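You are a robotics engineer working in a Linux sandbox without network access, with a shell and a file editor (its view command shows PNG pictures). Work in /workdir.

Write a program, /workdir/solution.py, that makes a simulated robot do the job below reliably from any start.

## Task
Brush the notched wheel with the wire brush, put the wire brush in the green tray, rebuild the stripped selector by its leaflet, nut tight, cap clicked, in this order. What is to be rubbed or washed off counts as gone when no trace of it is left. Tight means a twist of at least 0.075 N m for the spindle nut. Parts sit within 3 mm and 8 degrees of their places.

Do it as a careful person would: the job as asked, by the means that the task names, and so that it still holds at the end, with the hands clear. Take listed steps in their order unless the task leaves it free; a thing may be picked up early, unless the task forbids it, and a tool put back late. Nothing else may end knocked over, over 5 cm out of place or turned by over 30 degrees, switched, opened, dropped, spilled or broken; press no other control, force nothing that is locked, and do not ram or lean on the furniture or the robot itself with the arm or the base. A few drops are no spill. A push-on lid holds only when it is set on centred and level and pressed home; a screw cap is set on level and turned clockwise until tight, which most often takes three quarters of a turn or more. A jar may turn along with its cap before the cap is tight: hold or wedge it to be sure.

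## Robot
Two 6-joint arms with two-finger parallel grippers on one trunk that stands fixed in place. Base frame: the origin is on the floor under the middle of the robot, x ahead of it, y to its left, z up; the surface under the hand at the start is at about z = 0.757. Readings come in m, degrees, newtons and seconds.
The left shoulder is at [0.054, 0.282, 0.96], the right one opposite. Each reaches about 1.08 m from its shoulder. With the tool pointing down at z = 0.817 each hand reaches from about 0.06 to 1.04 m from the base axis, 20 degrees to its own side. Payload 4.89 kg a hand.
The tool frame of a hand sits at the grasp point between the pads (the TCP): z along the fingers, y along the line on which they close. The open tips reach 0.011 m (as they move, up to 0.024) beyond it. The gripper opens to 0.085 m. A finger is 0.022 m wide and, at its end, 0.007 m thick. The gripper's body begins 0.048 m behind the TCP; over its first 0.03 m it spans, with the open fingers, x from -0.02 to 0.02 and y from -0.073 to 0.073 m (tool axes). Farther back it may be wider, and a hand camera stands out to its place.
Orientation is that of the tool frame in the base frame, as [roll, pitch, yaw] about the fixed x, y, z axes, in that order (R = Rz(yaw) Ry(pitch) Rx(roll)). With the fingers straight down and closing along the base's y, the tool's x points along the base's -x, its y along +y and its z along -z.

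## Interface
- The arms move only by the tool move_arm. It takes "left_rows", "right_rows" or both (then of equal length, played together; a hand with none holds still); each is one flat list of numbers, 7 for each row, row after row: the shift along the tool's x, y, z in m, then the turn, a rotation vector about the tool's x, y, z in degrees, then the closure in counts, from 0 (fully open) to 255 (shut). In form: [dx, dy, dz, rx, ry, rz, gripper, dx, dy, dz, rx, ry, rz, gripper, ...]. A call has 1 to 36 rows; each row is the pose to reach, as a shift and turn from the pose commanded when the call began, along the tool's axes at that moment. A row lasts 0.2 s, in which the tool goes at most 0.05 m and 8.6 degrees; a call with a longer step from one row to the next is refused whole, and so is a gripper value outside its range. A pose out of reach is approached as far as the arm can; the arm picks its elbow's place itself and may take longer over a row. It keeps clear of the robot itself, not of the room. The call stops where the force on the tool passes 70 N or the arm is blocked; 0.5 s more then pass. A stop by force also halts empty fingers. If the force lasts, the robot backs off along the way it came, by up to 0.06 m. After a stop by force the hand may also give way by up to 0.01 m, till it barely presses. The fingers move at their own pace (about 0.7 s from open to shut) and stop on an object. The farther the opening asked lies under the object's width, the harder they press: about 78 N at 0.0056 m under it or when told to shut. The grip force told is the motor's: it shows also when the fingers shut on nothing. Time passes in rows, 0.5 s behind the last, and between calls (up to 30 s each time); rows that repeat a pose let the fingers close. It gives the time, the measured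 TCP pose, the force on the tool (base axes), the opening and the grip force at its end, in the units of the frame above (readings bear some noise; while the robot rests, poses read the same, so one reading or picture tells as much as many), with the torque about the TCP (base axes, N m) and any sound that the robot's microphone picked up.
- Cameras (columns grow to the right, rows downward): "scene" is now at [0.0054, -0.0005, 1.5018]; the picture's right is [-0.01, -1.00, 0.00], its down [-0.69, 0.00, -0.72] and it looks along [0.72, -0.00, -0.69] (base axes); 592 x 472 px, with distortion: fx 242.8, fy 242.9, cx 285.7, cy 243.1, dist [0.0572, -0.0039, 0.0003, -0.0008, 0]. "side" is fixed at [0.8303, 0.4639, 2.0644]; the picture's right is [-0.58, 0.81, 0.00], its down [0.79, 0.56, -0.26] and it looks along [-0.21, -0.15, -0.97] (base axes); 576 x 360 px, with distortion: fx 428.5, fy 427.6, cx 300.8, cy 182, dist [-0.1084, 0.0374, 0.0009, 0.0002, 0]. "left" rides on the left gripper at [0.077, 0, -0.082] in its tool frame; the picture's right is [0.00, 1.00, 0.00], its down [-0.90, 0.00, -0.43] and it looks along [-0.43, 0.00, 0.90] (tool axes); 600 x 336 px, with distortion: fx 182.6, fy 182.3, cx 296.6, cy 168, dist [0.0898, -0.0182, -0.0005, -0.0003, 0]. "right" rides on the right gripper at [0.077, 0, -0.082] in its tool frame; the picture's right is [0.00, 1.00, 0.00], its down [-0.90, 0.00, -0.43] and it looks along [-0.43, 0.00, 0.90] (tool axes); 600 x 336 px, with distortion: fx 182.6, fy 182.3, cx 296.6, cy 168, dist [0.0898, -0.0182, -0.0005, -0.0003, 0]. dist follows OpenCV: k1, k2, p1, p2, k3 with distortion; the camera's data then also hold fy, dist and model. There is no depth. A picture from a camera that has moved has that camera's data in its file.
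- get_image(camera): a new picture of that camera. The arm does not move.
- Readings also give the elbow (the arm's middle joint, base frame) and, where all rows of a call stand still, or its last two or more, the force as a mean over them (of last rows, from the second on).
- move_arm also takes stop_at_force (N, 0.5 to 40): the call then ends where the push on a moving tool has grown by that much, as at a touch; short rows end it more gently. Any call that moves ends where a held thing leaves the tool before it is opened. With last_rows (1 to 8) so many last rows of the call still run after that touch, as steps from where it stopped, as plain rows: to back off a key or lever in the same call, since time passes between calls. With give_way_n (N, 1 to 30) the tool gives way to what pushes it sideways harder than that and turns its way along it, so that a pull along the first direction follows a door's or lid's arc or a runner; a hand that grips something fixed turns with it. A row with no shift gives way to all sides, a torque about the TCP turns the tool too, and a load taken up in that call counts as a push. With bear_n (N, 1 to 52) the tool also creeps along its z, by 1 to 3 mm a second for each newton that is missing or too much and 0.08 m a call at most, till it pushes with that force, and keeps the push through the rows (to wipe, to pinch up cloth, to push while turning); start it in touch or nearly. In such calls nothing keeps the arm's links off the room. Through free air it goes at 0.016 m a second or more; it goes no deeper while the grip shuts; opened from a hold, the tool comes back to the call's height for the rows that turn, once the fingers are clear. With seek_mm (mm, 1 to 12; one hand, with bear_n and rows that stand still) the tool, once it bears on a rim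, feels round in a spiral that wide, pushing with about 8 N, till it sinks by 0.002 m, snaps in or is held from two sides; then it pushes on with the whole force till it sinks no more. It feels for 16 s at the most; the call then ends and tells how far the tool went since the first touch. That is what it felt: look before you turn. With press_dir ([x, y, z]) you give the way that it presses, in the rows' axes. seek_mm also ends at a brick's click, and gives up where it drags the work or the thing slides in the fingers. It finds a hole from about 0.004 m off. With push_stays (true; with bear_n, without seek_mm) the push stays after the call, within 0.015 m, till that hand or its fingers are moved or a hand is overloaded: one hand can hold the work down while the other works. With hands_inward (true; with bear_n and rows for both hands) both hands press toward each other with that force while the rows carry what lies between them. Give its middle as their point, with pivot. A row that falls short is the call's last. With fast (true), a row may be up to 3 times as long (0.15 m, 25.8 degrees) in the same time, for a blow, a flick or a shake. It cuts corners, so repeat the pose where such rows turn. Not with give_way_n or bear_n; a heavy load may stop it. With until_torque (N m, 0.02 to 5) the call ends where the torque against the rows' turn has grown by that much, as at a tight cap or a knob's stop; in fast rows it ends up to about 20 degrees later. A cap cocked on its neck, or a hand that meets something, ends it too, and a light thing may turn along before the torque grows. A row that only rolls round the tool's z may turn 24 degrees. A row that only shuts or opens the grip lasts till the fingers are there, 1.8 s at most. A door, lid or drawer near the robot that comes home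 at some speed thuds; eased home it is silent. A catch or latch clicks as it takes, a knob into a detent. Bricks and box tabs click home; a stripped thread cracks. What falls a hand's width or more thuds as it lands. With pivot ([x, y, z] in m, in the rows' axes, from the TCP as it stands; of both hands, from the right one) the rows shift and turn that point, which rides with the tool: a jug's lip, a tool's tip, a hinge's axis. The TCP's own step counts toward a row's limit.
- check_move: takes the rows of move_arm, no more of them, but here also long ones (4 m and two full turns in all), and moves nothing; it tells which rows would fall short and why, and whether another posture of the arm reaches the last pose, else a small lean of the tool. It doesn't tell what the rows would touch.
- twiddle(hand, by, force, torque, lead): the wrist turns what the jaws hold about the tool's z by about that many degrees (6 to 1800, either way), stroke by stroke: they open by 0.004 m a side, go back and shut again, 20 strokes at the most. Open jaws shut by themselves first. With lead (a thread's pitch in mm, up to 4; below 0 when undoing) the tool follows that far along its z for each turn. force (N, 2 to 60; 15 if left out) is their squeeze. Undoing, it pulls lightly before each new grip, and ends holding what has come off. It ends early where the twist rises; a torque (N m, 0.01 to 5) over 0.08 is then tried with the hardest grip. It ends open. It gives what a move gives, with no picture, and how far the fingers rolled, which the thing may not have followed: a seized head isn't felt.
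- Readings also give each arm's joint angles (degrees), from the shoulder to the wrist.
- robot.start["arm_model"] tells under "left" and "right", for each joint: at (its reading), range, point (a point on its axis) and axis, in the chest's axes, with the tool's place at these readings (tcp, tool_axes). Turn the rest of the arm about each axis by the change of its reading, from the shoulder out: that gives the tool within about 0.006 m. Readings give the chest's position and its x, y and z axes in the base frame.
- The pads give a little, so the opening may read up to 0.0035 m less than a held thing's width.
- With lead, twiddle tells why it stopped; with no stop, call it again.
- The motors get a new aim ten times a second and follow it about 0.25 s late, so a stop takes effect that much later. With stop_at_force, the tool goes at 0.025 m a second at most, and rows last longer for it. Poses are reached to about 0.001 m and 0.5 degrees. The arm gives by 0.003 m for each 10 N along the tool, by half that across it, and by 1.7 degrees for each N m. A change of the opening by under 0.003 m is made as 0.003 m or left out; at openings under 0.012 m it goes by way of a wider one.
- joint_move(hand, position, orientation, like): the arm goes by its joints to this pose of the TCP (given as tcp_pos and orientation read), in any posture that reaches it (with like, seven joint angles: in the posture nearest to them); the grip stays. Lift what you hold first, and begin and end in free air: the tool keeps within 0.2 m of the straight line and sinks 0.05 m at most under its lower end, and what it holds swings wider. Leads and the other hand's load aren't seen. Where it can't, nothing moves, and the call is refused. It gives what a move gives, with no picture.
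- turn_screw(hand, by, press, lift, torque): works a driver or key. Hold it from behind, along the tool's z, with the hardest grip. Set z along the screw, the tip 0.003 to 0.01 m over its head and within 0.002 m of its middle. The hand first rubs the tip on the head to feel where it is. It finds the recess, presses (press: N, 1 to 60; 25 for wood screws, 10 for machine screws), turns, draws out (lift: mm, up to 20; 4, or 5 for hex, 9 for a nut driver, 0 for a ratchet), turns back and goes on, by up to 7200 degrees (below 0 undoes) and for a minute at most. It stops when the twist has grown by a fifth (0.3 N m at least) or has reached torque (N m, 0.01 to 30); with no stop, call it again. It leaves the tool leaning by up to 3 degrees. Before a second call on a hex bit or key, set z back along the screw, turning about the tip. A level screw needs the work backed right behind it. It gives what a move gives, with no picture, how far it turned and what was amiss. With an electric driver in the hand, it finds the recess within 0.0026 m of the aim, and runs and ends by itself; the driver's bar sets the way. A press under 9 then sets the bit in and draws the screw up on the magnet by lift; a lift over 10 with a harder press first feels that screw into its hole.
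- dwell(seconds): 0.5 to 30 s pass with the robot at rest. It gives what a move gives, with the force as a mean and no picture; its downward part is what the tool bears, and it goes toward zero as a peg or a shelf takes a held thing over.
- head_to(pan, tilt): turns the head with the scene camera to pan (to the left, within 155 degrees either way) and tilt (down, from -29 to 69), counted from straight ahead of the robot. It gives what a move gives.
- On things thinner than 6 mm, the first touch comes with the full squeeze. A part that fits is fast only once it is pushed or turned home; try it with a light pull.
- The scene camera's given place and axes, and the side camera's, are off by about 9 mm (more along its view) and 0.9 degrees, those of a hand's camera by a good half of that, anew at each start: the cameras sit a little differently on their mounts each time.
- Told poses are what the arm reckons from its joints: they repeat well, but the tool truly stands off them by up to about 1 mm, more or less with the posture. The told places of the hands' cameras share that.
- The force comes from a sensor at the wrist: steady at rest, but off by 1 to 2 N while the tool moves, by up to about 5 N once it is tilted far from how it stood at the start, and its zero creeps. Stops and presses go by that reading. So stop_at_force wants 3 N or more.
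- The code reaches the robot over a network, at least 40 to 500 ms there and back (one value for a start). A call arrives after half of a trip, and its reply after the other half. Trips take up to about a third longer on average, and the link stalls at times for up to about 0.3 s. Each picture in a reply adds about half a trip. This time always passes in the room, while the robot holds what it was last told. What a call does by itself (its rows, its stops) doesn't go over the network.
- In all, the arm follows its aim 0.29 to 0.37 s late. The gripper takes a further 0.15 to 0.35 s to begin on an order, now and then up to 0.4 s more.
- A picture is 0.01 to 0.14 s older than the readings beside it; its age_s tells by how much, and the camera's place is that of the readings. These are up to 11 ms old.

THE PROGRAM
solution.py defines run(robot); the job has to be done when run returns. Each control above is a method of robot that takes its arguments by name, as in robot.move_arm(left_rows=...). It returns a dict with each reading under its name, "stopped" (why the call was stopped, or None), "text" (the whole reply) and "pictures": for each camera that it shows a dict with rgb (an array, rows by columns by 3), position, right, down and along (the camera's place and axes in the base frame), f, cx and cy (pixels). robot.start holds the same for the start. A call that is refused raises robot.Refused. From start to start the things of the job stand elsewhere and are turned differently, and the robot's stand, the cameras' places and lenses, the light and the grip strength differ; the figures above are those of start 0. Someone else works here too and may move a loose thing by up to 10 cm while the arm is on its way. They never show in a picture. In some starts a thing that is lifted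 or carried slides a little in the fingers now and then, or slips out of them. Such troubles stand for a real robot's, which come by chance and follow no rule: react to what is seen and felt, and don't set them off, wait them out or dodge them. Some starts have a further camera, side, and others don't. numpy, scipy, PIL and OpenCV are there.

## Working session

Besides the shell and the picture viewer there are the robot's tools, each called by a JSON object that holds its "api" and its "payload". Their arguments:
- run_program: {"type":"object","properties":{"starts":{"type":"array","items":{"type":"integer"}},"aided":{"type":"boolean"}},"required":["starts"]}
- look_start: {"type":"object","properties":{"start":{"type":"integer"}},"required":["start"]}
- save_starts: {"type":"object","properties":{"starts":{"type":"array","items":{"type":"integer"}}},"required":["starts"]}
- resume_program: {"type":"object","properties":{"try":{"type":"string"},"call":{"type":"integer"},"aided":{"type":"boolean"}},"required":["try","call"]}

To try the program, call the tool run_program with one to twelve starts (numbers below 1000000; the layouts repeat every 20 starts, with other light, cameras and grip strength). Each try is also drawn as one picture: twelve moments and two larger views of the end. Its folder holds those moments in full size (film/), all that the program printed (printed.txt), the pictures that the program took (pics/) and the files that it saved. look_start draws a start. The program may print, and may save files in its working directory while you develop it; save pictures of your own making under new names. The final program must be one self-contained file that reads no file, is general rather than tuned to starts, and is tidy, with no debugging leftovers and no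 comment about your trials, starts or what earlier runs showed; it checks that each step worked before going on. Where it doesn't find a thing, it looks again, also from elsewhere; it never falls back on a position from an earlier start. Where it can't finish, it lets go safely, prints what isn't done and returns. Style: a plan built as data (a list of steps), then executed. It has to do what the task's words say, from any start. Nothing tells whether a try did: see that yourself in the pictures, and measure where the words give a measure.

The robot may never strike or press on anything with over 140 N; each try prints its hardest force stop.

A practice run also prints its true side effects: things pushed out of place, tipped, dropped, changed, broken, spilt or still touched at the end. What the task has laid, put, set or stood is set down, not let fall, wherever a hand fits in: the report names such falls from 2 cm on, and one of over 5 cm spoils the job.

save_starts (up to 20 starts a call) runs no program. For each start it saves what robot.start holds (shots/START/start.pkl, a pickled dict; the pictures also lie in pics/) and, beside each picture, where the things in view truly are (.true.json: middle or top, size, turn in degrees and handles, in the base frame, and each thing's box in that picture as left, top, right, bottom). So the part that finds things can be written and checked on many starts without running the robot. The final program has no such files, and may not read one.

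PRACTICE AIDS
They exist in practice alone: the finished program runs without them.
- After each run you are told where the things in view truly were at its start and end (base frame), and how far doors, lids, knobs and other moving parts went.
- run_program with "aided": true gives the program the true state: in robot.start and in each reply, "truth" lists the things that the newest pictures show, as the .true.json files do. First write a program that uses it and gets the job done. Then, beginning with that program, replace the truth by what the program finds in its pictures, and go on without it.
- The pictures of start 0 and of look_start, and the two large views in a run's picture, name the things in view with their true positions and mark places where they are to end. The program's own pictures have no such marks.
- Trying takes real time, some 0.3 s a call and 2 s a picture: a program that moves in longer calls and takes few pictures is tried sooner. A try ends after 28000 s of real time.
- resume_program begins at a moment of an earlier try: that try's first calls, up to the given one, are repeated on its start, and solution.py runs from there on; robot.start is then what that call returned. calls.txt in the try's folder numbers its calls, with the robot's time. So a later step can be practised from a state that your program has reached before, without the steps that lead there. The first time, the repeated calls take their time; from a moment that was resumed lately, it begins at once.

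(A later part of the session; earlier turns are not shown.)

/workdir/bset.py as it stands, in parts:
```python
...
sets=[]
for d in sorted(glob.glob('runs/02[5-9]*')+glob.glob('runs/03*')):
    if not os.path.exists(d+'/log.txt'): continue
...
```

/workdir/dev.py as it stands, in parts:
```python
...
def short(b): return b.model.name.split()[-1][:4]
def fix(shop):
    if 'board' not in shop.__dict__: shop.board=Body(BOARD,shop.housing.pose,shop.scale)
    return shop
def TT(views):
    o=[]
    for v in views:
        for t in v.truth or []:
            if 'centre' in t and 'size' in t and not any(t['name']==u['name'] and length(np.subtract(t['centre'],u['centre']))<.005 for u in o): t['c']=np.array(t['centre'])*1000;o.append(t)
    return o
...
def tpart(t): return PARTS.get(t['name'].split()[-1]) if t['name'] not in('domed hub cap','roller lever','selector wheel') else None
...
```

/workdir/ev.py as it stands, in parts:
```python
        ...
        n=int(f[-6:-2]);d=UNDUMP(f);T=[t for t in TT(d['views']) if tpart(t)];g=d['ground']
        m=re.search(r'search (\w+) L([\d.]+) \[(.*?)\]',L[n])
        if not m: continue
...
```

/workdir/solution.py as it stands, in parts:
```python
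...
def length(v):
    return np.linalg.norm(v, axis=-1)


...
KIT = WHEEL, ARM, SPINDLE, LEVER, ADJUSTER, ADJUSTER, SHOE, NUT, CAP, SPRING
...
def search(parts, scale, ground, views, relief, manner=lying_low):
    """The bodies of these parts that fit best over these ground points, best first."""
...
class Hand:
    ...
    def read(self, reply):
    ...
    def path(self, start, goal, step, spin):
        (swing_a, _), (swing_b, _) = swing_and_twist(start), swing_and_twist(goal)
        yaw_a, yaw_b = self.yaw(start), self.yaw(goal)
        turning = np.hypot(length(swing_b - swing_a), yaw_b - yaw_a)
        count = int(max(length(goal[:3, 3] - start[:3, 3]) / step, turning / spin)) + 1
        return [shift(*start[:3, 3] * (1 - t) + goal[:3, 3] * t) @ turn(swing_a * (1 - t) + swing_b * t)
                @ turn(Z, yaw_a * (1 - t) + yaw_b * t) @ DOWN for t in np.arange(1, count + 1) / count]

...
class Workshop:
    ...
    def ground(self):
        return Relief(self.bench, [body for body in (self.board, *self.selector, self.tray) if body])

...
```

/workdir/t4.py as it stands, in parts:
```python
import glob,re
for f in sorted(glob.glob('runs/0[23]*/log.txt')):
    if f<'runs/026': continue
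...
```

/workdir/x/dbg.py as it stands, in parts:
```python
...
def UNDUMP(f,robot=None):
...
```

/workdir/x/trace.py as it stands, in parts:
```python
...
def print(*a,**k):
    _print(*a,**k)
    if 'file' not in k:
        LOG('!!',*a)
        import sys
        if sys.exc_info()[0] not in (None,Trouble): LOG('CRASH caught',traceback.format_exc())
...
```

```bash
cd /workdir && cmp solution.py bak/solution056.py && echo same && cat > t7.py <<'EOF'
exec(open('dev.py').read())
t0=time.time()
jobs=[]
for R in sorted(glob.glob('runs/03*')+glob.glob('runs/02[5-9]*')):
    if not os.path.exists(R+'/log.txt'): continue
    L={int(l[1:].split('|')[0]):l for l in open(R+'/log.txt') if ' search ' in l}
    for f in sorted(glob.glob(R+'/s0*.p')):
        n=int(f[-6:-2])
        m=re.search(r'search (\w+) L([\d.]+) \[(.*?)\]',L.get(n,''))
        if m and float(m[2])<1.0: jobs.append((f,m[1],m[2]))
print(len(jobs))
k=int(sys.argv[1])
for f,nm,lk in jobs[::-1][k::2]:
    if time.time()-t0>480: break
    try:
        d=UNDUMP(f);shop=fix(d['shop']);g=d['ground'];V=d['views']
        T=[t for t in TT(V) if tpart(t)]
        t=min(T,key=lambda t:length((g-t['c'])[:,:2]).min(),default=None)
        true=t['name'].split()[-1] if t is not None and length((g-t['c'])[:,:2]).min()<12 else ('junk' if T else '?')
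        t1=time.time()
        r=search(dict.fromkeys(p for p in KIT if p.radius>12),shop.scale,g,V,shop.ground(),propped_up)
        print(f[5:],'low',nm,lk,'true',true,'| propped',[(short(b),round(float(b.likeness),2)) for b in r[:3]],'%.0fs'%(time.time()-t1),flush=True)
    except Exception as e: print(f,'ERR',repr(e)[:80],flush=True)
EOF
(OMP_NUM_THREADS=1 timeout 560 python3 t7.py 0 > /tmp/f0.txt 2>&1 &); OMP_NUM_THREADS=1 timeout 560 python3 t7.py 1 > /tmp/f1.txt 2>&1; sleep 15; cat /tmp/f0.txt /tmp/f1.txt
```

```text
same
133
038_start83/s0247.p low cap 0.45 true junk | propped [('whee', 0.23), ('whee', 0.19), ('whee', 0.17)] 6s
038_start83/s0153.p low shoe 0.32 true shoe | propped [('whee', 0.06), ('whee', 0.05), ('whee', 0.05)] 10s
038_start73/s0474.p low wheel 0.96 true wheel | propped [('spin', 0.5), ('arm', 0.47), ('spin', 0.45)] 84s
038_start69/s0255.p low cap 0.54 true junk | propped [('whee', 0.43), ('whee', 0.41), ('spin', 0.4)] 19s
038_start69/s0143.p low arm 0.57 true wheel | propped [('arm', 0.6), ('whee', 0.57), ('arm', 0.48)] 84s
037_start65/s0135.p low cap 0.40 true junk | propped [('whee', 0.59), ('whee', 0.56), ('whee', 0.54)] 27s
037_start63/s0939.p low nut 0.34 true junk | propped [] 8s
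037_start63/s0234.p low nut 0.40 true junk | propped [('spin', 0.29), ('spin', 0.26), ('spin', 0.18)] 12s
037_start63/s0205.p low spring 0.22 true junk | propped [] 4s
035_start56/s0244.p low nut 0.26 true junk | propped [('whee', 0.67), ('whee', 0.63), ('arm', 0.43)] 17s
032_start39/s0965.p low adjuster 0.99 true adjuster | propped [('whee', 0.02), ('whee', 0.02), ('whee', 0.02)] 24s
032_start39/s0472.p low arm 0.98 true arm | propped [('spin', 0.7), ('spin', 0.7), ('spin', 0.66)] 64s
032_start39/s0199.p low cap 0.25 true junk | propped [('arm', 0.49), ('spin', 0.41), ('arm', 0.22)] 40s
032_start39/s0122.p low adjuster 0.98 true adjuster | propped [('spin', 0.03), ('whee', 0.02), ('whee', 0.02)] 10s
032_start36/s0849.p low lever 0.99 true lever | propped [('spin', 0.33), ('arm', 0.32), ('whee', 0.32)] 34s
032_start36/s0204.p low spring 0.20 true junk | propped [('whee', 0.45), ('whee', 0.4), ('arm', 0.18)] 17s
133
038_start83/s0216.p low spring 0.22 true junk | propped [] 5s
038_start73/s0654.p low lever 0.93 true lever | propped [('arm', 0.38), ('arm', 0.38), ('spin', 0.33)] 40s
038_start71/s0820.p low adjuster 0.03 true junk | propped [('whee', 0.05), ('whee', 0.05), ('whee', 0.05)] 28s
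038_start69/s0232.p low wheel 0.34 true junk | propped [('arm', 0.24), ('arm', 0.24), ('arm', 0.22)] 36s
037_start67/s0549.p low spring 0.32 true junk | propped [('arm', 0.37), ('leve', 0.27), ('leve', 0.26)] 29s
037_start63/s0951.p low cap 0.50 true junk | propped [('whee', 0.21), ('whee', 0.18), ('whee', 0.17)] 11s
037_start63/s0265.p low cap 0.24 true junk | propped [('whee', 0.54), ('whee', 0.37), ('arm', 0.36)] 27s
037_start63/s0226.p low spring 0.23 true junk | propped [('whee', 0.42), ('whee', 0.32), ('arm', 0.14)] 23s
037_start63/s0125.p low adjuster 0.21 true adjuster | propped [('arm', 0.04), ('whee', 0.02), ('whee', 0.02)] 12s
035_start48/s0587.p low spring 0.23 true junk | propped [('whee', 0.5), ('whee', 0.48), ('arm', 0.35)] 30s
032_start39/s0497.p low arm 0.97 true arm | propped [('spin', 0.66), ('spin', 0.58), ('spin', 0.55)] 63s
032_start39/s0229.p low nut 0.39 true junk | propped [('whee', 0.44), ('spin', 0.27), ('spin', 0.25)] 11s
032_start39/s0190.p low cap 0.16 true junk | propped [] 3s
032_start38/s0152.p low lever 0.48 true junk | propped [('whee', 0.55), ('leve', 0.48), ('arm', 0.45)] 21s
032_start36/s0232.p low spring 0.39 true junk | propped [('arm', 0.57), ('arm', 0.55), ('spin', 0.31)] 8s
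032_start35/s0500.p low nut 0.73 true nut | propped [('spin', 0.28), ('leve', 0.28), ('spin', 0.14)] 33s
031_start14/s0559.p low nut 0.97 true nut | propped [('leve', 0.39), ('leve', 0.31), ('leve', 0.26)] 16s
031_start14/s0242.p low arm 0.56 true junk | propped [('whee', 0.6), ('whee', 0.54), ('spin', 0.29)] 33s
031_start14/s0144.p low arm 0.15 true arm | propped [('whee', 0.22), ('whee', 0.12), ('whee', 0.12)] 41s
031_start11/s0488.p low nut 0.04 true junk | propped [('whee', 0.12), ('whee', 0.09), ('whee', 0.08)] 15s
```

{"api": "run_program", "payload": {"starts": [600,601,604,606,607,611]}}

```text
start 600: the program ran to its end; ended at 2178 s after 1138 calls; force stops 0; side effects: none; picture: runs/056_start600/film.png
truly, at the start (base frame, m): wire brush middle [0.933, -0.044, 0.772], turned 99.0 degrees; notched wheel middle [0.73, 0.054, 0.783], turned 92.0 degrees; green tray top [0.682, -0.328, 0.761], turned -81.0 degrees; shift arm middle [0.591, 0.217, 0.776], turned 29.0 degrees; selector spindle middle [0.74, -0.026, 0.799], turned -88.0 degrees; lever spring middle [0.659, 0.444, 0.773], turned 132.0 degrees; detent lever middle [0.75, 0.412, 0.772], turned -177.0 degrees; brass shoe middle [0.598, 0.114, 0.771], turned 14.0 degrees; cable adjuster middle [0.63, -0.026, 0.772], turned 2.0 degrees; cable adjuster middle [0.632, -0.09, 0.772], turned 2.0 degrees; spindle nut middle [0.658, 0.345, 0.771], turned 174.0 degrees; black pivot cap middle [0.731, 0.367, 0.771], turned 23.0 degrees; green tray middle [0.682, -0.328, 0.764], turned -81.0 degrees; selector housing middle [0.723, 0.183, 0.811], turned -88.0 degrees; selector parts board middle [0.677, 0.171, 0.771], turned -88.0 degrees
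truly, at the end (base frame, m): wire brush middle [0.685, -0.328, 0.776], turned 100.0 degrees; notched wheel middle [0.721, 0.183, 0.841], turned -89.0 degrees; green tray top [0.682, -0.328, 0.761], turned -81.0 degrees; shift arm middle [0.7, 0.183, 0.801], turned -88.0 degrees; selector spindle middle [0.722, 0.183, 0.824], turned -91.0 degrees; lever spring middle [0.746, 0.228, 0.835], turned 176.0 degrees; detent lever middle [0.734, 0.228, 0.841], turned -87.0 degrees; brass shoe middle [0.674, 0.181, 0.805], turned 91.0 degrees; cable adjuster middle [0.756, 0.122, 0.836], turned 2.0 degrees; cable adjuster middle [0.734, 0.122, 0.836], turned 1.0 degrees; spindle nut middle [0.722, 0.183, 0.854], turned 162.0 degrees; black pivot cap middle [0.746, 0.229, 0.856], turned 15.0 degrees; piston middle [0.615, -0.541, 0.787], turned -58.0 degrees; stator plate middle [0.603, -0.627, 0.767], turned -78.0 degrees
truly, parts that move: roller lever turns from 0 (shut) to 18 (open) degrees: 0 at the start, 0 to 0 on the way, 0 at the end; selector wheel turns from -36 (shut) to 36 (open) degrees: 0 at the start, 0 to 0 on the way, 0 at the end; degreaser spray trigger turns from 0 (shut) to 20 (open) degrees: -0 at the start, -0 to -0 on the way, -0 at the end; lever roller turns from 0 (shut) to 360 (open) degrees: 0.1 at the start, 0.1 to 0.1 on the way, 0.1 at the end
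brush the notched wheel: the wire brush slipped from the fingers
put on the notched wheel: the notched wheel slipped from the fingers
put on the notched wheel: the notched wheel does not sit in its place
put on the notched wheel: the notched wheel slipped from the fingers
put on the notched wheel: the notched wheel slipped from the fingers
All steps are done.

start 601: the program ran to its end; ended at 1730 s after 877 calls; force stops 0; side effects: none; picture: runs/056_start601/film.png
truly, at the start (base frame, m): wire brush middle [0.915, -0.22, 0.78], turned 59.0 degrees; notched wheel middle [0.773, -0.078, 0.791], turned 81.0 degrees; green tray top [0.685, -0.463, 0.769], turned -92.0 degrees; shift arm middle [0.643, -0.041, 0.783], turned -79.0 degrees; selector spindle middle [0.767, -0.157, 0.806], turned -99.0 degrees; lever spring middle [0.873, 0.13, 0.772], turned 13.0 degrees; detent lever middle [0.79, 0.375, 0.771], turned 3.0 degrees; brass shoe middle [0.702, 0.086, 0.779], turned -58.0 degrees; cable adjuster middle [0.661, -0.135, 0.78], turned -9.0 degrees; cable adjuster middle [0.651, -0.198, 0.78], turned -9.0 degrees; spindle nut middle [0.832, 0.187, 0.779], turned 10.0 degrees; black pivot cap middle [0.795, 0.251, 0.779], turned -45.0 degrees; green tray middle [0.685, -0.463, 0.772], turned -92.0 degrees; selector parts board middle [0.745, 0.046, 0.779], turned -99.0 degrees; selector housing middle [0.791, 0.049, 0.818], turned -99.0 degrees; piston middle [0.545, -0.641, 0.794], turned -69.0 degrees
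truly, at the end (base frame, m): wire brush middle [0.685, -0.463, 0.784], turned -92.0 degrees; notched wheel middle [0.79, 0.048, 0.847], turned -101.0 degrees; green tray top [0.685, -0.463, 0.769], turned -92.0 degrees; shift arm middle [0.769, 0.052, 0.808], turned -100.0 degrees; detent lever middle [0.811, 0.089, 0.848], turned -98.0 degrees; brass shoe middle [0.743, 0.056, 0.812], turned -101.0 degrees; cable adjuster middle [0.811, -0.017, 0.843], turned -10.0 degrees; cable adjuster middle [0.789, -0.013, 0.843], turned -10.0 degrees; spindle nut middle [0.79, 0.048, 0.86], turned -177.0 degrees; black pivot cap middle [0.822, 0.087, 0.862], turned -52.0 degrees; piston middle [0.545, -0.641, 0.794], turned -69.0 degrees; stator plate middle [0.517, -0.723, 0.775], turned -89.0 degrees; green tray middle [0.685, -0.463, 0.772], turned -92.0 degrees
truly, parts that move: roller lever turns from 0 (shut) to 18 (open) degrees: 0.1 at the start, 0.1 to 0.1 on the way, 0.1 at the end; selector wheel turns from -36 (shut) to 36 (open) degrees: 0 at the start, 0 to 0 on the way, 0 at the end; lever roller turns from 0 (shut) to 360 (open) degrees: 0.2 at the start, 0.2 to 0.2 on the way, 0.2 at the end; degreaser spray trigger turns from 0 (shut) to 20 (open) degrees: -0 at the start, -0 to -0 on the way, -0 at the end
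All steps are done.

start 604: the program ran to its end; ended at 1701 s after 947 calls; force stops 0; side effects: none; picture: runs/056_start604/film.png
truly, at the start (base frame, m): wire brush middle [1.029, -0.02, 0.78], turned -151.0 degrees; notched wheel middle [0.751, 0.076, 0.79], turned 103.0 degrees; green tray top [0.818, -0.356, 0.769], turned -78.0 degrees; shift arm middle [0.616, 0.059, 0.783], turned -102.0 degrees; selector spindle middle [0.774, 0.003, 0.805], turned -77.0 degrees; lever spring middle [0.537, 0.295, 0.772], turned -75.0 degrees; detent lever middle [0.519, 0.359, 0.771], turned 66.0 degrees; brass shoe middle [0.677, 0.328, 0.779], turned 158.0 degrees; cable adjuster middle [0.671, -0.015, 0.779], turned 13.0 degrees; cable adjuster middle [0.684, -0.075, 0.779], turned 13.0 degrees; spindle nut middle [0.652, 0.289, 0.779], turned 124.0 degrees; black pivot cap middle [0.588, 0.32, 0.779], turned 55.0 degrees; selector housing middle [0.722, 0.196, 0.817], turned -77.0 degrees; selector parts board middle [0.681, 0.177, 0.779], turned -77.0 degrees; green tray middle [0.818, -0.356, 0.772], turned -78.0 degrees
truly, at the end (base frame, m): wire brush middle [0.82, -0.356, 0.784], turned 101.0 degrees; notched wheel middle [0.721, 0.195, 0.845], turned -79.0 degrees; green tray top [0.818, -0.356, 0.77], turned -78.0 degrees; shift arm middle [0.701, 0.192, 0.807], turned -78.0 degrees; selector spindle middle [0.721, 0.196, 0.829], turned -79.0 degrees; detent lever middle [0.725, 0.239, 0.845], turned -78.0 degrees; brass shoe middle [0.676, 0.187, 0.811], turned 103.0 degrees; cable adjuster middle [0.742, 0.14, 0.84], turned 12.0 degrees; cable adjuster middle [0.763, 0.145, 0.84], turned 11.0 degrees; spindle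 nut middle [0.721, 0.196, 0.858], turned -8.0 degrees; black pivot cap middle [0.736, 0.242, 0.859], turned 67.0 degrees; gear selector leaflet middle [0.558, 0.804, 0.89], turned -80.0 degrees; piston middle [0.749, -0.535, 0.797], turned -47.0 degrees
truly, parts that move: roller lever turns from 0 (shut) to 18 (open) degrees: 0 at the start, 0 to 0 on the way, 0 at the end; selector wheel turns from -36 (shut) to 36 (open) degrees: 0 at the start, 0 to 0 on the way, 0 at the end; degreaser spray trigger turns from 0 (shut) to 20 (open) degrees: -0 at the start, -0 to -0 on the way, -0 at the end; lever roller turns from 0 (shut) to 360 (open) degrees: 0.1 at the start, 0.1 to 0.1 on the way, 0.1 at the end
All steps are done.

start 606: the program ran to its end; ended at 1556 s after 854 calls; force stops 0; side effects: none; picture: runs/056_start606/film.png
truly, at the start (base frame, m): wire brush middle [0.887, -0.159, 0.775], turned 88.0 degrees; notched wheel middle [0.65, -0.074, 0.778], turned 93.0 degrees; green tray top [0.617, -0.386, 0.765], turned -88.0 degrees; shift arm middle [0.599, 0.117, 0.779], turned 108.0 degrees; selector spindle middle [0.708, -0.073, 0.801], turned -94.0 degrees; lever spring middle [0.741, 0.006, 0.776], turned 180.0 degrees; detent lever middle [0.771, 0.332, 0.775], turned 141.0 degrees; brass shoe middle [0.672, 0.226, 0.774], turned -152.0 degrees; cable adjuster middle [0.604, -0.062, 0.775], turned -4.0 degrees; cable adjuster middle [0.6, -0.124, 0.775], turned -4.0 degrees; spindle nut middle [0.668, 0.278, 0.774], turned -48.0 degrees; black pivot cap middle [0.701, 0.314, 0.774], turned -57.0 degrees; selector housing middle [0.712, 0.127, 0.812], turned -94.0 degrees; selector parts board middle [0.668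, 0.12, 0.774], turned -94.0 degrees; green tray middle [0.617, -0.386, 0.768], turned -88.0 degrees
truly, at the end (base frame, m): wire brush middle [0.619, -0.385, 0.779], turned -88.0 degrees; notched wheel middle [0.711, 0.127, 0.84], turned -95.0 degrees; green tray top [0.617, -0.386, 0.765], turned -88.0 degrees; shift arm middle [0.691, 0.129, 0.802], turned -94.0 degrees; selector spindle middle [0.711, 0.127, 0.825], turned -96.0 degrees; lever spring middle [0.739, 0.167, 0.835], turned -43.0 degrees; detent lever middle [0.728, 0.167, 0.841], turned -92.0 degrees; brass shoe middle [0.665, 0.13, 0.807], turned -96.0 degrees; cable adjuster middle [0.737, 0.066, 0.836], turned -7.0 degrees; cable adjuster middle [0.716, 0.067, 0.836], turned -5.0 degrees; spindle nut middle [0.711, 0.127, 0.853], turned 61.0 degrees; black pivot cap middle [0.739, 0.167, 0.855], turned -70.0 degrees; piston middle [0.533, -0.583, 0.791], turned -64.0 degrees; stator plate middle [0.513, -0.666, 0.771], turned -84.0 degrees; green tray middle [0.617, -0.386, 0.768], turned -88.0 degrees
truly, parts that move: roller lever turns from 0 (shut) to 18 (open) degrees: 0.1 at the start, 0.1 to 0.1 on the way, 0.1 at the end; selector wheel turns from -36 (shut) to 36 (open) degrees: 0 at the start, 0 to 0 on the way, 0 at the end; degreaser spray trigger turns from 0 (shut) to 20 (open) degrees: -0 at the start, -0 to -0 on the way, -0 at the end; lever roller turns from 0 (shut) to 360 (open) degrees: 0.2 at the start, 0.2 to 0.2 on the way, 0.2 at the end
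All steps are done.

start 607: the program ran to its end; ended at 2015 s after 1025 calls; force stops 0; side effects: none; picture: runs/056_start607/film.png
truly, at the start (base frame, m): wire brush middle [0.911, -0.253, 0.764], turned 69.0 degrees; notched wheel middle [0.766, -0.145, 0.775], turned -81.0 degrees; green tray top [0.655, -0.495, 0.754], turned -97.0 degrees; shift arm middle [0.715, -0.296, 0.768], turned 168.0 degrees; selector spindle middle [0.748, -0.205, 0.79], turned -97.0 degrees; lever spring middle [0.681, -0.175, 0.765], turned -111.0 degrees; detent lever middle [0.66, 0.053, 0.764], turned 77.0 degrees; brass shoe middle [0.674, 0.245, 0.763], turned 89.0 degrees; cable adjuster middle [0.645, -0.189, 0.764], turned -7.0 degrees; cable adjuster middle [0.638, -0.25, 0.764], turned -7.0 degrees; spindle nut middle [0.694, 0.152, 0.763], turned 143.0 degrees; black pivot cap middle [0.672, 0.192, 0.763], turned -96.0 degrees; green tray middle [0.655, -0.495, 0.757], turned -97.0 degrees; piston middle [0.548, -0.705, 0.782], turned -67.0 degrees; selector housing middle [0.763, -0.005, 0.802], turned -97.0 degrees; selector parts board middle [0.718, -0.01, 0.763], turned -97.0 degrees
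truly, at the end (base frame, m): wire brush middle [0.656, -0.49, 0.768], turned -98.0 degrees; notched wheel middle [0.761, -0.006, 0.83], turned -97.0 degrees; green tray top [0.655, -0.495, 0.754], turned -97.0 degrees; shift arm middle [0.741, -0.003, 0.792], turned -97.0 degrees; selector spindle middle [0.762, -0.005, 0.814], turned -100.0 degrees; detent lever middle [0.78, 0.034, 0.83], turned -95.0 degrees; brass shoe middle [0.716, 0.0, 0.796], turned 81.0 degrees; cable adjuster middle [0.784, -0.068, 0.825], turned -8.0 degrees; cable adjuster middle [0.763, -0.065, 0.825], turned -3.0 degrees; spindle nut middle [0.761, -0.005, 0.842], turned -121.0 degrees; black pivot cap middle [0.791, 0.034, 0.844], turned -91.0 degrees; piston middle [0.548, -0.705, 0.782], turned -67.0 degrees; green tray middle [0.655, -0.495, 0.757], turned -97.0 degrees
truly, parts that move: roller lever turns from 0 (shut) to 18 (open) degrees: 0.1 at the start, 0.1 to 0.1 on the way, 0.1 at the end; selector wheel turns from -36 (shut) to 36 (open) degrees: 0 at the start, 0 to 0 on the way, 0 at the end; degreaser spray trigger turns from 0 (shut) to 20 (open) degrees: -0 at the start, -0 to -0 on the way, -0 at the end; lever roller turns from 0 (shut) to 360 (open) degrees: 0.2 at the start, 0.2 to 0.2 on the way, 0.2 at the end
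set the notched wheel down: the notched wheel slipped from the fingers
put on the brass shoe: the brass shoe slipped from the fingers
plug in the front cable adjuster: the cable adjuster has rolled in the fingers
All steps are done.

start 611: the program ran to its end; ended at 1715 s after 893 calls; force stops 0; side effects: none; picture: runs/056_start611/film.png
truly, at the start (base frame, m): wire brush middle [0.947, -0.146, 0.766], turned 80.0 degrees; notched wheel middle [0.702, -0.007, 0.773], turned -25.0 degrees; green tray top [0.757, -0.387, 0.756], turned -70.0 degrees; shift arm middle [0.618, 0.164, 0.769], turned 39.0 degrees; selector spindle middle [0.771, -0.062, 0.791], turned -85.0 degrees; lever spring middle [0.752, 0.252, 0.767], turned -100.0 degrees; detent lever middle [0.665, 0.101, 0.766], turned 43.0 degrees; brass shoe middle [0.678, 0.057, 0.765], turned 56.0 degrees; cable adjuster middle [0.67, -0.065, 0.766], turned 5.0 degrees; cable adjuster middle [0.675, -0.125, 0.766], turned 5.0 degrees; spindle nut middle [0.657, 0.272, 0.765], turned 162.0 degrees; black pivot cap middle [0.728, 0.395, 0.765], turned -144.0 degrees; green tray middle [0.757, -0.387, 0.759], turned -70.0 degrees; selector housing middle [0.747, 0.131, 0.802], turned -85.0 degrees; selector parts board middle [0.706, 0.118, 0.765], turned -85.0 degrees
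truly, at the end (base frame, m): wire brush middle [0.758, -0.388, 0.77], turned -69.0 degrees; notched wheel middle [0.746, 0.13, 0.829], turned -87.0 degrees; green tray top [0.757, -0.387, 0.756], turned -70.0 degrees; shift arm middle [0.726, 0.129, 0.792], turned -85.0 degrees; selector spindle middle [0.746, 0.131, 0.814], turned -88.0 degrees; lever spring middle [0.767, 0.173, 0.824], turned -38.0 degrees; detent lever middle [0.756, 0.172, 0.829], turned -85.0 degrees; brass shoe middle [0.701, 0.127, 0.797], turned 92.0 degrees; cable adjuster middle [0.779, 0.076, 0.825], turned 4.0 degrees; cable adjuster middle [0.759, 0.074, 0.825], turned 4.0 degrees; spindle nut middle [0.746, 0.131, 0.841], turned 131.0 degrees; black pivot cap middle [0.767, 0.174, 0.843], turned -152.0 degrees; piston middle [0.674, -0.597, 0.783], turned -55.0 degrees
truly, parts that move: roller lever turns from 0 (shut) to 18 (open) degrees: 0.1 at the start, 0.1 to 0.1 on the way, 0.1 at the end; selector wheel turns from -36 (shut) to 36 (open) degrees: 0 at the start, 0 to 0 on the way, 0 at the end; lever roller turns from 0 (shut) to 360 (open) degrees: 0.2 at the start, 0.2 to 0.2 on the way, 0.2 at the end
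put on the detent lever: the detent lever slipped from the fingers
All steps are done.
```

```bash
cd /workdir && cat fin.py && python3 fin.py 056 600 721 183 841 601 790 48 847 604 721 195 845 606 711 127 840 607 761 -6 830 611 746 130 829
```

```text
# fin.py RUNPREFIX start x y z [start x y z ...] : close-ups of the finished selector (wheel's true end place, mm)
exec(open('dev.py').read())
from PIL import Image
a=sys.argv[2:];ims=[]
for i in range(0,len(a),4):
    d='runs/%s_start%s/pics/'%(sys.argv[1],a[i]);P=np.array(a[i+1:i+4],float);vs=[]
    for f in sorted(glob.glob(d+'*.json'),key=lambda f:-int(os.path.basename(f).split('_')[0])):
        j=json.load(open(f))
        if 'position' not in j or length(np.array(j['position'])*1000-P)>260: continue
        j['rgb']=np.array(Image.open(f[:-4]+'png').convert('RGB'));v=View(j)
        if v.shows(P,50)==1: vs.append(v)
        if len(vs)==60: break
    left=min(vs[8:34],key=lambda v:length(v.eye-P-[-50,100,70]))
    ims+=[label(crop(vs[0],P,75,310),a[i]),crop(vs[2],P,75,310),crop(left,P+[0,30,0],32,310)]
show(ims,6)
```

View /workdir/v/a.png

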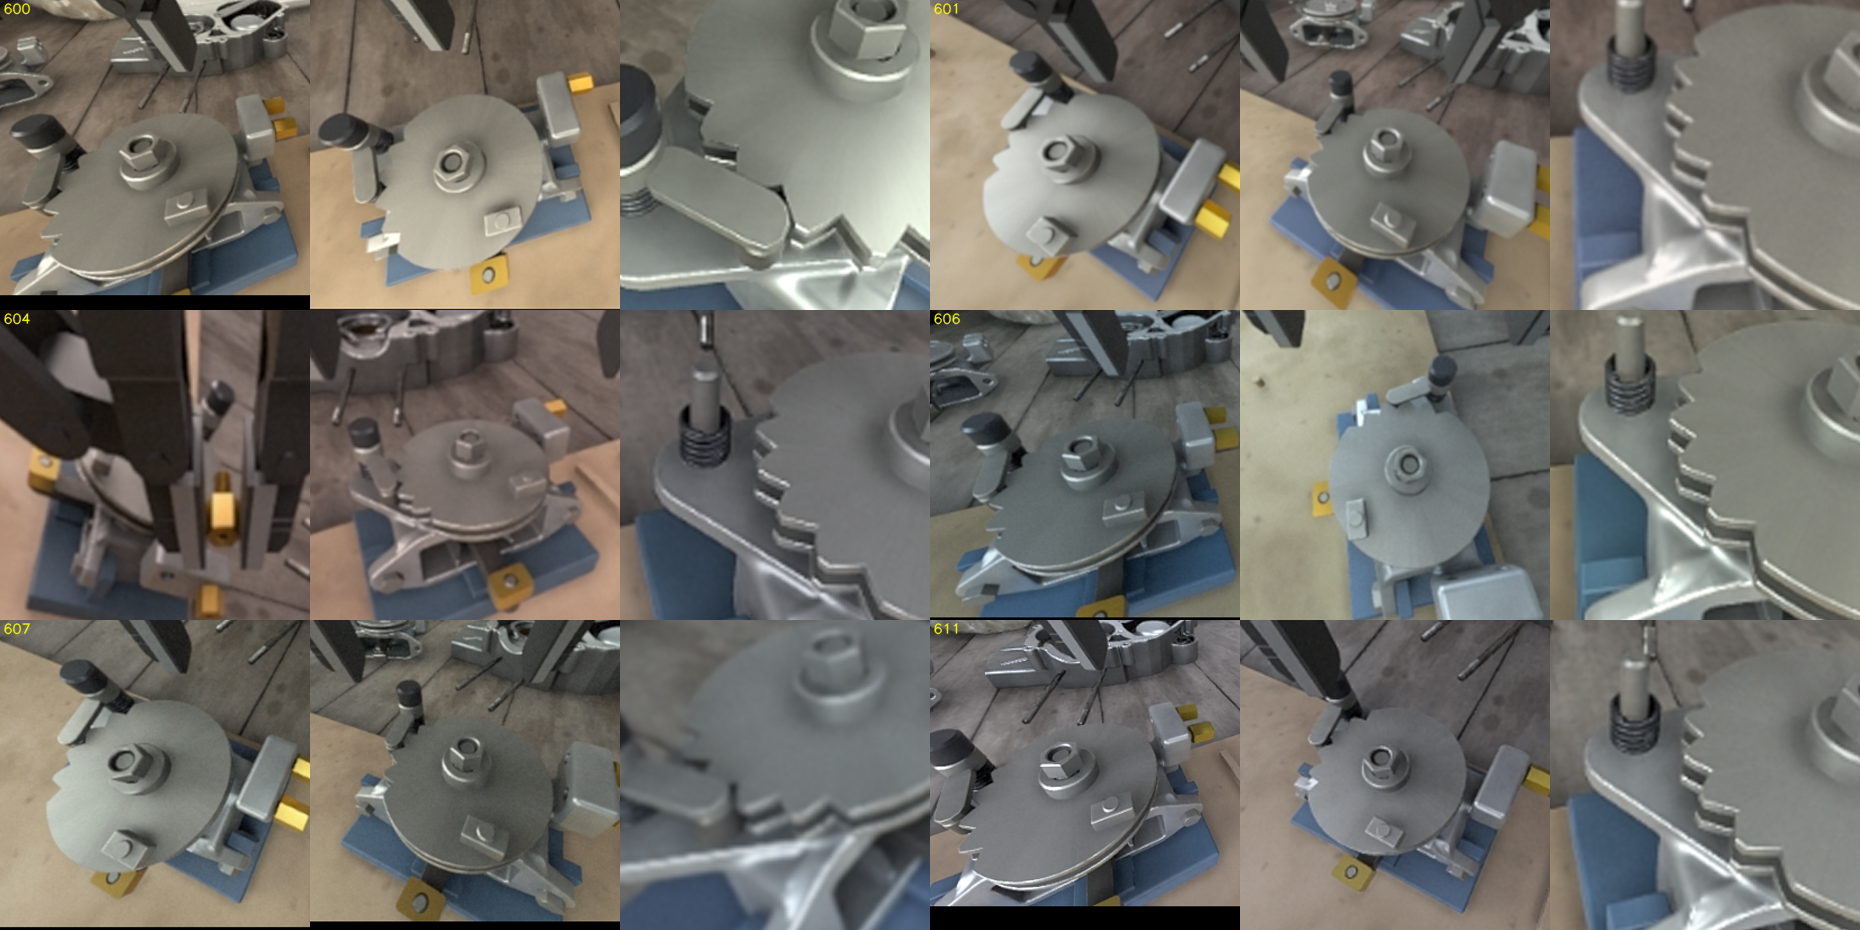

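View /workdir/runs/056_start600/film.png

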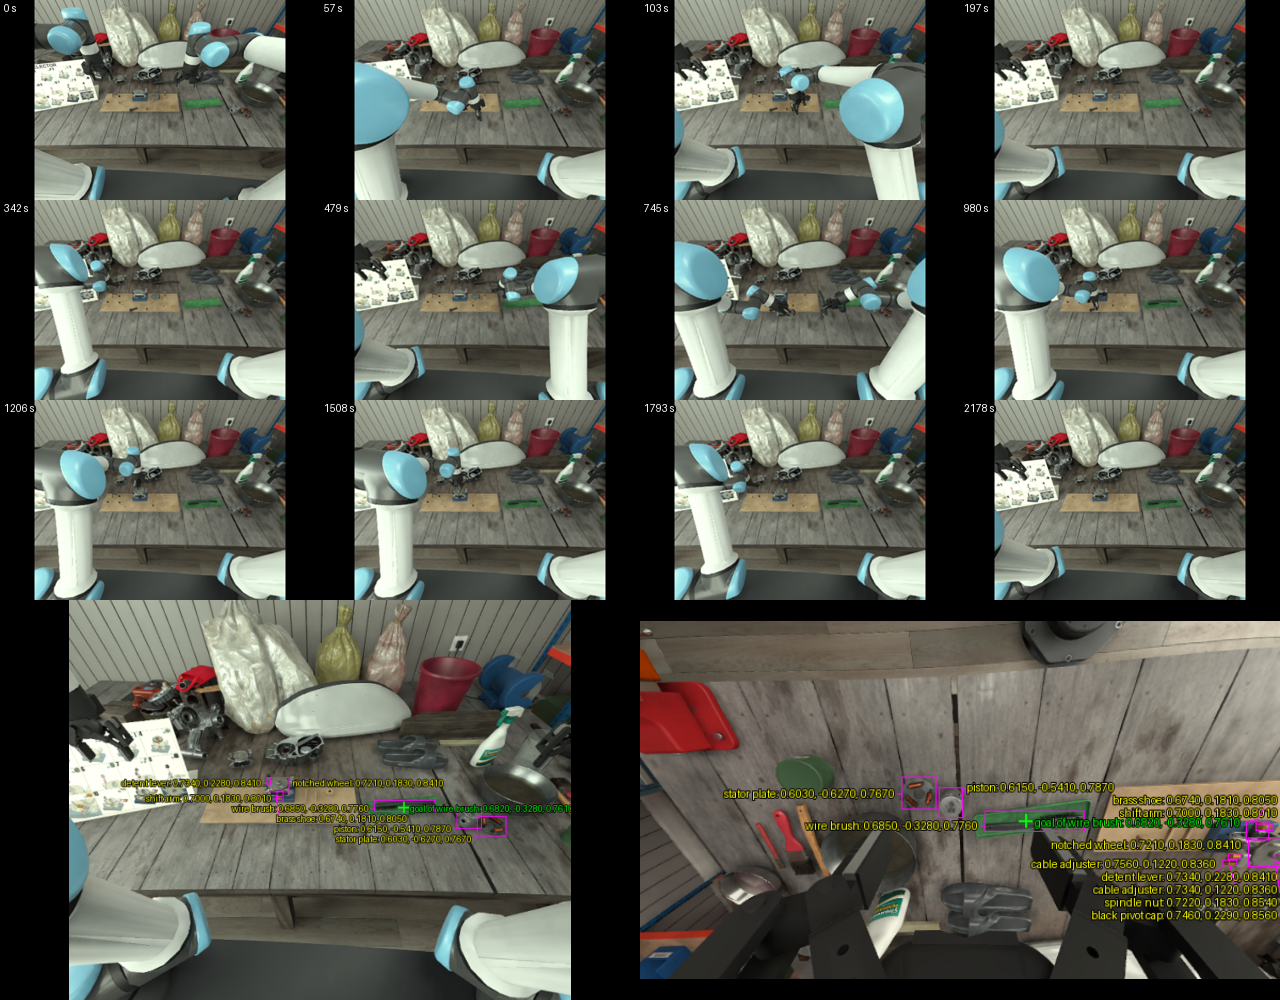

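{"api": "run_program", "payload": {"starts": [612,615,617,618,603,610]}}

```text
start 612: the program ran to its end; ended at 1701 s after 877 calls; force stops 0; side effects: none; picture: runs/057_start612/film.png
truly, at the start (base frame, m): wire brush middle [0.939, 0.046, 0.78], turned 173.0 degrees; notched wheel middle [0.664, 0.175, 0.791], turned 101.0 degrees; green tray top [0.648, -0.229, 0.77], turned -76.0 degrees; shift arm middle [0.665, 0.409, 0.784], turned 13.0 degrees; selector spindle middle [0.684, 0.104, 0.805], turned -79.0 degrees; lever spring middle [0.553, 0.115, 0.781], turned -15.0 degrees; detent lever middle [0.553, 0.456, 0.78], turned -141.0 degrees; brass shoe middle [0.514, 0.31, 0.78], turned -168.0 degrees; cable adjuster middle [0.583, 0.09, 0.78], turned 11.0 degrees; cable adjuster middle [0.594, 0.031, 0.78], turned 11.0 degrees; spindle nut middle [0.541, 0.405, 0.779], turned 128.0 degrees; black pivot cap middle [0.582, 0.514, 0.78], turned 47.0 degrees; roller lever middle [0.817, 0.591, 0.823], turned to 0.1 degrees (shut 0.0, open 18.0); selector wheel middle [0.823, 0.541, 0.816], turned to 0.0 degrees (shut -36.0, open 36.0); selector housing middle [0.641, 0.293, 0.817], turned -79.0 degrees; gear selector middle [0.828, 0.544, 0.797], turned -59.0 degrees
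truly, at the end (base frame, m): wire brush middle [0.648, -0.231, 0.784], turned -76.0 degrees; notched wheel middle [0.64, 0.292, 0.844], turned -81.0 degrees; green tray top [0.648, -0.229, 0.77], turned -76.0 degrees; shift arm middle [0.62, 0.289, 0.807], turned -79.0 degrees; selector spindle middle [0.64, 0.293, 0.828], turned -81.0 degrees; cable adjuster middle [0.678, 0.241, 0.839], turned 9.0 degrees; cable adjuster middle [0.658, 0.238, 0.839], turned 9.0 degrees; piston middle [0.642, -0.438, 0.798], turned -49.0 degrees; stator plate middle [0.642, -0.525, 0.778], turned -69.0 degrees
truly, parts that move: roller lever turns from 0 (shut) to 18 (open) degrees: 0.1 at the start, 0.1 to 0.1 on the way, 0.1 at the end; selector wheel turns from -36 (shut) to 36 (open) degrees: 0 at the start, 0 to 0 on the way, 0 at the end; degreaser spray trigger turns from 0 (shut) to 20 (open) degrees: -0 at the start, -0 to -0 on the way, -0 at the end; lever roller turns from 0 (shut) to 360 (open) degrees: 0.2 at the start, 0.2 to 0.2 on the way, 0.2 at the end
All steps are done.

start 615: the program ran to its end; ended at 2257 s after 1109 calls; force stops 0; side effects: none; picture: runs/057_start615/film.png
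truly, at the start (base frame, m): wire brush middle [0.871, -0.491, 0.778], turned 14.0 degrees; notched wheel middle [0.677, -0.251, 0.789], turned 66.0 degrees; green tray top [0.555, -0.586, 0.767], turned -92.0 degrees; shift arm middle [0.567, -0.19, 0.782], turned 132.0 degrees; selector spindle middle [0.662, -0.316, 0.805], turned -104.0 degrees; lever spring middle [0.591, 0.04, 0.779], turned 136.0 degrees; detent lever middle [0.671, 0.144, 0.778], turned 0.0 degrees; brass shoe middle [0.783, 0.13, 0.777], turned 122.0 degrees; cable adjuster middle [0.556, -0.285, 0.778], turned -14.0 degrees; cable adjuster middle [0.54, -0.348, 0.778], turned -14.0 degrees; spindle nut middle [0.647, -0.053, 0.777], turned 93.0 degrees; black pivot cap middle [0.64, -0.013, 0.777], turned -104.0 degrees; green tray middle [0.555, -0.586, 0.77], turned -92.0 degrees; selector parts board middle [0.656, -0.109, 0.777], turned -104.0 degrees; selector housing middle [0.703, -0.11, 0.817], turned -104.0 degrees; piston middle [0.399, -0.777, 0.793], turned -74.0 degrees
truly, at the end (base frame, m): wire brush middle [0.556, -0.586, 0.782], turned -91.0 degrees; notched wheel middle [0.702, -0.11, 0.846], turned -105.0 degrees; green tray top [0.555, -0.586, 0.767], turned -92.0 degrees; shift arm middle [0.681, -0.104, 0.807], turned -104.0 degrees; selector spindle middle [0.702, -0.11, 0.83], turned -105.0 degrees; lever spring middle [0.738, -0.073, 0.841], turned 152.0 degrees; detent lever middle [0.726, -0.071, 0.847], turned -103.0 degrees; brass shoe middle [0.655, -0.098, 0.811], turned 74.0 degrees; cable adjuster middle [0.717, -0.178, 0.842], turned -15.0 degrees; cable adjuster middle [0.696, -0.172, 0.842], turned -15.0 degrees; spindle nut middle [0.702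, -0.11, 0.86], turned 155.0 degrees; black pivot cap middle [0.738, -0.073, 0.862], turned -137.0 degrees; green tray middle [0.555, -0.586, 0.77], turned -92.0 degrees; piston middle [0.399, -0.777, 0.793], turned -74.0 degrees
truly, parts that move: roller lever turns from 0 (shut) to 18 (open) degrees: 0.1 at the start, 0.1 to 0.1 on the way, 0.1 at the end; selector wheel turns from -36 (shut) to 36 (open) degrees: 0 at the start, 0 to 0 on the way, 0 at the end; degreaser spray trigger turns from 0 (shut) to 20 (open) degrees: -0 at the start, -0 to -0 on the way, -0 at the end; lever roller turns from 0 (shut) to 360 (open) degrees: 0.2 at the start, 0.2 to 0.2 on the way, 0.2 at the end
put on the detent lever: the detent lever slipped from the fingers
put on the brass shoe: the brass shoe has been moved
All steps are done.

start 617: the program ran to its end; ended at 1708 s after 916 calls; force stops 0; side effects: none; picture: runs/057_start617/film.png
truly, at the start (base frame, m): wire brush middle [0.928, -0.044, 0.776], turned 172.0 degrees; notched wheel middle [0.734, 0.125, 0.787], turned 91.0 degrees; green tray top [0.705, -0.275, 0.766], turned -62.0 degrees; shift arm middle [0.678, 0.428, 0.78], turned 173.0 degrees; selector spindle middle [0.743, 0.049, 0.802], turned -89.0 degrees; lever spring middle [0.612, 0.45, 0.777], turned 0.0 degrees; detent lever middle [0.802, 0.154, 0.768], turned -175.0 degrees; brass shoe middle [0.787, 0.506, 0.768], turned -91.0 degrees; cable adjuster middle [0.639, 0.052, 0.776], turned 1.0 degrees; cable adjuster middle [0.64, -0.01, 0.776], turned 1.0 degrees; spindle nut middle [0.694, 0.347, 0.775], turned -77.0 degrees; black pivot cap middle [0.749, 0.409, 0.776], turned 78.0 degrees; selector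 housing middle [0.73, 0.247, 0.813], turned -89.0 degrees; selector parts board middle [0.687, 0.237, 0.776], turned -89.0 degrees; green tray middle [0.705, -0.275, 0.769], turned -62.0 degrees; selector wheel middle [0.95, 0.463, 0.807], turned to 0.0 degrees (shut -36.0, open 36.0)
truly, at the end (base frame, m): 
truly, parts that move: selector wheel turns from -36 (shut) to 36 (open) degrees: 0 at the start, 0 to 0 on the way, 0 at the end; roller lever turns from 0 (shut) to 18 (open) degrees: 0 at the start, 0 to 0 on the way, 0 at the end; lever roller turns from 0 (shut) to 360 (open) degrees: 0 at the start, 0 to 0 on the way, 0 at the end; degreaser spray trigger turns from 0 (shut) to 20 (open) degrees: -0 at the start, -0 to -0 on the way, -0 at the end
All steps are done.

start 618: the program ran to its end; ended at 1735 s after 999 calls; force stops 0; side effects: none; picture: runs/057_start618/film.png
truly, at the start (base frame, m): wire brush middle [0.913, -0.091, 0.771], turned 82.0 degrees; notched wheel middle [0.751, 0.062, 0.782], turned 96.0 degrees; green tray top [0.758, -0.324, 0.761], turned -79.0 degrees; shift arm middle [0.721, -0.131, 0.773], turned 166.0 degrees; selector spindle middle [0.766, -0.013, 0.797], turned -84.0 degrees; lever spring middle [0.56, 0.377, 0.763], turned -115.0 degrees; detent lever middle [0.719, 0.494, 0.762], turned -164.0 degrees; brass shoe middle [0.587, 0.414, 0.77], turned -100.0 degrees; cable adjuster middle [0.661, -0.02, 0.771], turned 6.0 degrees; cable adjuster middle [0.668, -0.082, 0.771], turned 6.0 degrees; spindle nut middle [0.655, 0.296, 0.77], turned -22.0 degrees; black pivot cap middle [0.663, 0.334, 0.77], turned 36.0 degrees; green tray middle [0.758, -0.324, 0.764],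 turned -79.0 degrees; selector housing middle [0.735, 0.186, 0.809], turned -84.0 degrees; selector parts board middle [0.693, 0.171, 0.77], turned -84.0 degrees; piston middle [0.682, -0.545, 0.789], turned -54.0 degrees
truly, at the end (base frame, m): wire brush middle [0.758, -0.322, 0.775], turned -79.0 degrees; notched wheel middle [0.734, 0.185, 0.837], turned -84.0 degrees; green tray top [0.758, -0.317, 0.761], turned -80.0 degrees; shift arm middle [0.714, 0.183, 0.799], turned -84.0 degrees; selector spindle middle [0.734, 0.185, 0.821], turned -87.0 degrees; lever spring middle [0.755, 0.23, 0.831], turned 118.0 degrees; detent lever middle [0.744, 0.228, 0.837], turned -83.0 degrees; brass shoe middle [0.689, 0.181, 0.803], turned -84.0 degrees; cable adjuster middle [0.771, 0.129, 0.832], turned 6.0 degrees; cable adjuster middle [0.749, 0.127, 0.832], turned 5.0 degrees; spindle nut middle [0.734, 0.185, 0.85], turned -149.0 degrees; black pivot cap middle [0.755, 0.23, 0.851], turned 42.0 degrees; piston middle [0.682, -0.545, 0.789], turned -54.0 degrees; stator plate middle [0.677, -0.631, 0.768], turned -74.0 degrees
truly, parts that move: roller lever turns from 0 (shut) to 18 (open) degrees: 0 at the start, 0 to 0 on the way, 0 at the end; selector wheel turns from -36 (shut) to 36 (open) degrees: 0 at the start, 0 to 0 on the way, 0 at the end; lever roller turns from 0 (shut) to 360 (open) degrees: 0 at the start, 0 to 0 on the way, 0 at the end; degreaser spray trigger turns from 0 (shut) to 20 (open) degrees: -0 at the start, -0 to -0 on the way, -0 at the end
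plug in the front cable adjuster: the cable adjuster has rolled in the fingers
All steps are done.

start 603: the program ran to its end; ended at 1945 s after 995 calls; force stops 0; side effects: none; picture: runs/057_start603/film.png
truly, at the start (base frame, m): wire brush middle [0.929, -0.037, 0.771], turned 17.0 degrees; notched wheel middle [0.735, 0.131, 0.782], turned 90.0 degrees; green tray top [0.693, -0.242, 0.761], turned -77.0 degrees; shift arm middle [0.585, 0.365, 0.77], turned -177.0 degrees; selector spindle middle [0.742, 0.055, 0.797], turned -90.0 degrees; lever spring middle [0.797, 0.45, 0.764], turned -85.0 degrees; detent lever middle [0.577, 0.238, 0.765], turned -160.0 degrees; brass shoe middle [0.63, 0.26, 0.771], turned 89.0 degrees; cable adjuster middle [0.638, 0.06, 0.771], turned 0.0 degrees; cable adjuster middle [0.637, -0.001, 0.771], turned 0.0 degrees; spindle nut middle [0.671, 0.335, 0.77], turned 129.0 degrees; black pivot cap middle [0.691, 0.421, 0.771], turned -155.0 degrees; selector housing middle [0.734, 0.254, 0.809], turned -90.0 degrees; selector parts board middle [0.69, 0.245, 0.771], turned -90.0 degrees; green tray middle [0.693, -0.242, 0.764], turned -77.0 degrees; piston middle [0.599, -0.465, 0.787], turned -60.0 degrees
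truly, at the end (base frame, m): wire brush middle [0.692, -0.24, 0.775], turned -76.0 degrees; notched wheel middle [0.732, 0.254, 0.836], turned -90.0 degrees; green tray top [0.692, -0.241, 0.761], turned -77.0 degrees; shift arm middle [0.712, 0.255, 0.799], turned -91.0 degrees; lever spring middle [0.757, 0.296, 0.831], turned -34.0 degrees; detent lever middle [0.746, 0.297, 0.836], turned -98.0 degrees; brass shoe middle [0.687, 0.255, 0.803], turned 90.0 degrees; cable adjuster middle [0.761, 0.195, 0.832], turned -1.0 degrees; cable adjuster middle [0.741, 0.195, 0.832], turned -1.0 degrees; spindle nut middle [0.732, 0.254, 0.849], turned 91.0 degrees; black pivot cap middle [0.757, 0.296, 0.851], turned -164.0 degrees; piston middle [0.599, -0.465, 0.787], turned -60.0 degrees; stator plate middle [0.584, -0.55, 0.767], turned -80.0 degrees; grease tin lid middle [0.518, -0.795, 0.805], turned -90.0 degrees
truly, parts that move: roller lever turns from 0 (shut) to 18 (open) degrees: 0 at the start, 0 to 0 on the way, 0 at the end; selector wheel turns from -36 (shut) to 36 (open) degrees: 0 at the start, 0 to 0 on the way, 0 at the end; degreaser spray trigger turns from 0 (shut) to 20 (open) degrees: -0 at the start, -0 to -0 on the way, -0 at the end; lever roller turns from 0 (shut) to 360 (open) degrees: 0 at the start, 0 to 0 on the way, 0 at the end
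put on the notched wheel: the notched wheel slipped from the fingers
All steps are done.

start 610: the program ran to its end; ended at 1767 s after 888 calls; force stops 0; side effects: none; picture: runs/057_start610/film.png
truly, at the start (base frame, m): wire brush middle [0.991, -0.273, 0.782], turned 165.0 degrees; notched wheel middle [0.835, -0.07, 0.791], turned 170.0 degrees; green tray top [0.752, -0.44, 0.771], turned -74.0 degrees; shift arm middle [0.781, -0.239, 0.786], turned -81.0 degrees; selector spindle middle [0.802, -0.132, 0.808], turned -93.0 degrees; lever spring middle [0.716, -0.039, 0.783], turned -133.0 degrees; detent lever middle [0.766, 0.355, 0.782], turned -116.0 degrees; brass shoe middle [0.708, 0.025, 0.781], turned -93.0 degrees; cable adjuster middle [0.695, -0.122, 0.782], turned -3.0 degrees; cable adjuster middle [0.692, -0.185, 0.782], turned -3.0 degrees; spindle nut middle [0.81, 0.206, 0.781], turned 5.0 degrees; black pivot cap middle [0.844, 0.267, 0.781], turned -169.0 degrees; green tray middle [0.752, -0.44, 0.774], turned -74.0 degrees; piston middle [0.631, -0.64, 0.798], turned -63.0 degrees; selector housing middle [0.803, 0.072, 0.82], turned -93.0 degrees; selector parts board middle [0.758, 0.064, 0.781], turned -93.0 degrees
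truly, at the end (base frame, m): wire brush middle [0.753, -0.438, 0.786], turned 106.0 degrees; notched wheel middle [0.802, 0.071, 0.849], turned -94.0 degrees; green tray top [0.752, -0.44, 0.771], turned -74.0 degrees; shift arm middle [0.781, 0.073, 0.81], turned -94.0 degrees; selector spindle middle [0.802, 0.072, 0.832], turned -95.0 degrees; lever spring middle [0.83, 0.113, 0.843], turned -58.0 degrees; detent lever middle [0.819, 0.113, 0.849], turned -95.0 degrees; brass shoe middle [0.756, 0.075, 0.814], turned -94.0 degrees; cable adjuster middle [0.83, 0.01, 0.844], turned -4.0 degrees; cable adjuster middle [0.808, 0.011, 0.844], turned -4.0 degrees; spindle nut middle [0.802, 0.072, 0.861], turned 31.0 degrees; black pivot cap middle [0.83, 0.113, 0.863], turned 157.0 degrees; piston middle [0.631, -0.64, 0.798], turned -63.0 degrees
truly, parts that move: roller lever turns from 0 (shut) to 18 (open) degrees: 0 at the start, 0 to 0 on the way, 0 at the end; selector wheel turns from -36 (shut) to 36 (open) degrees: 0 at the start, 0 to 0 on the way, 0 at the end; lever roller turns from 0 (shut) to 360 (open) degrees: 0.1 at the start, 0.1 to 0.1 on the way, 0.1 at the end; degreaser spray trigger turns from 0 (shut) to 20 (open) degrees: -0 at the start, -0 to -0 on the way, -0 at the end
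All steps are done.
```

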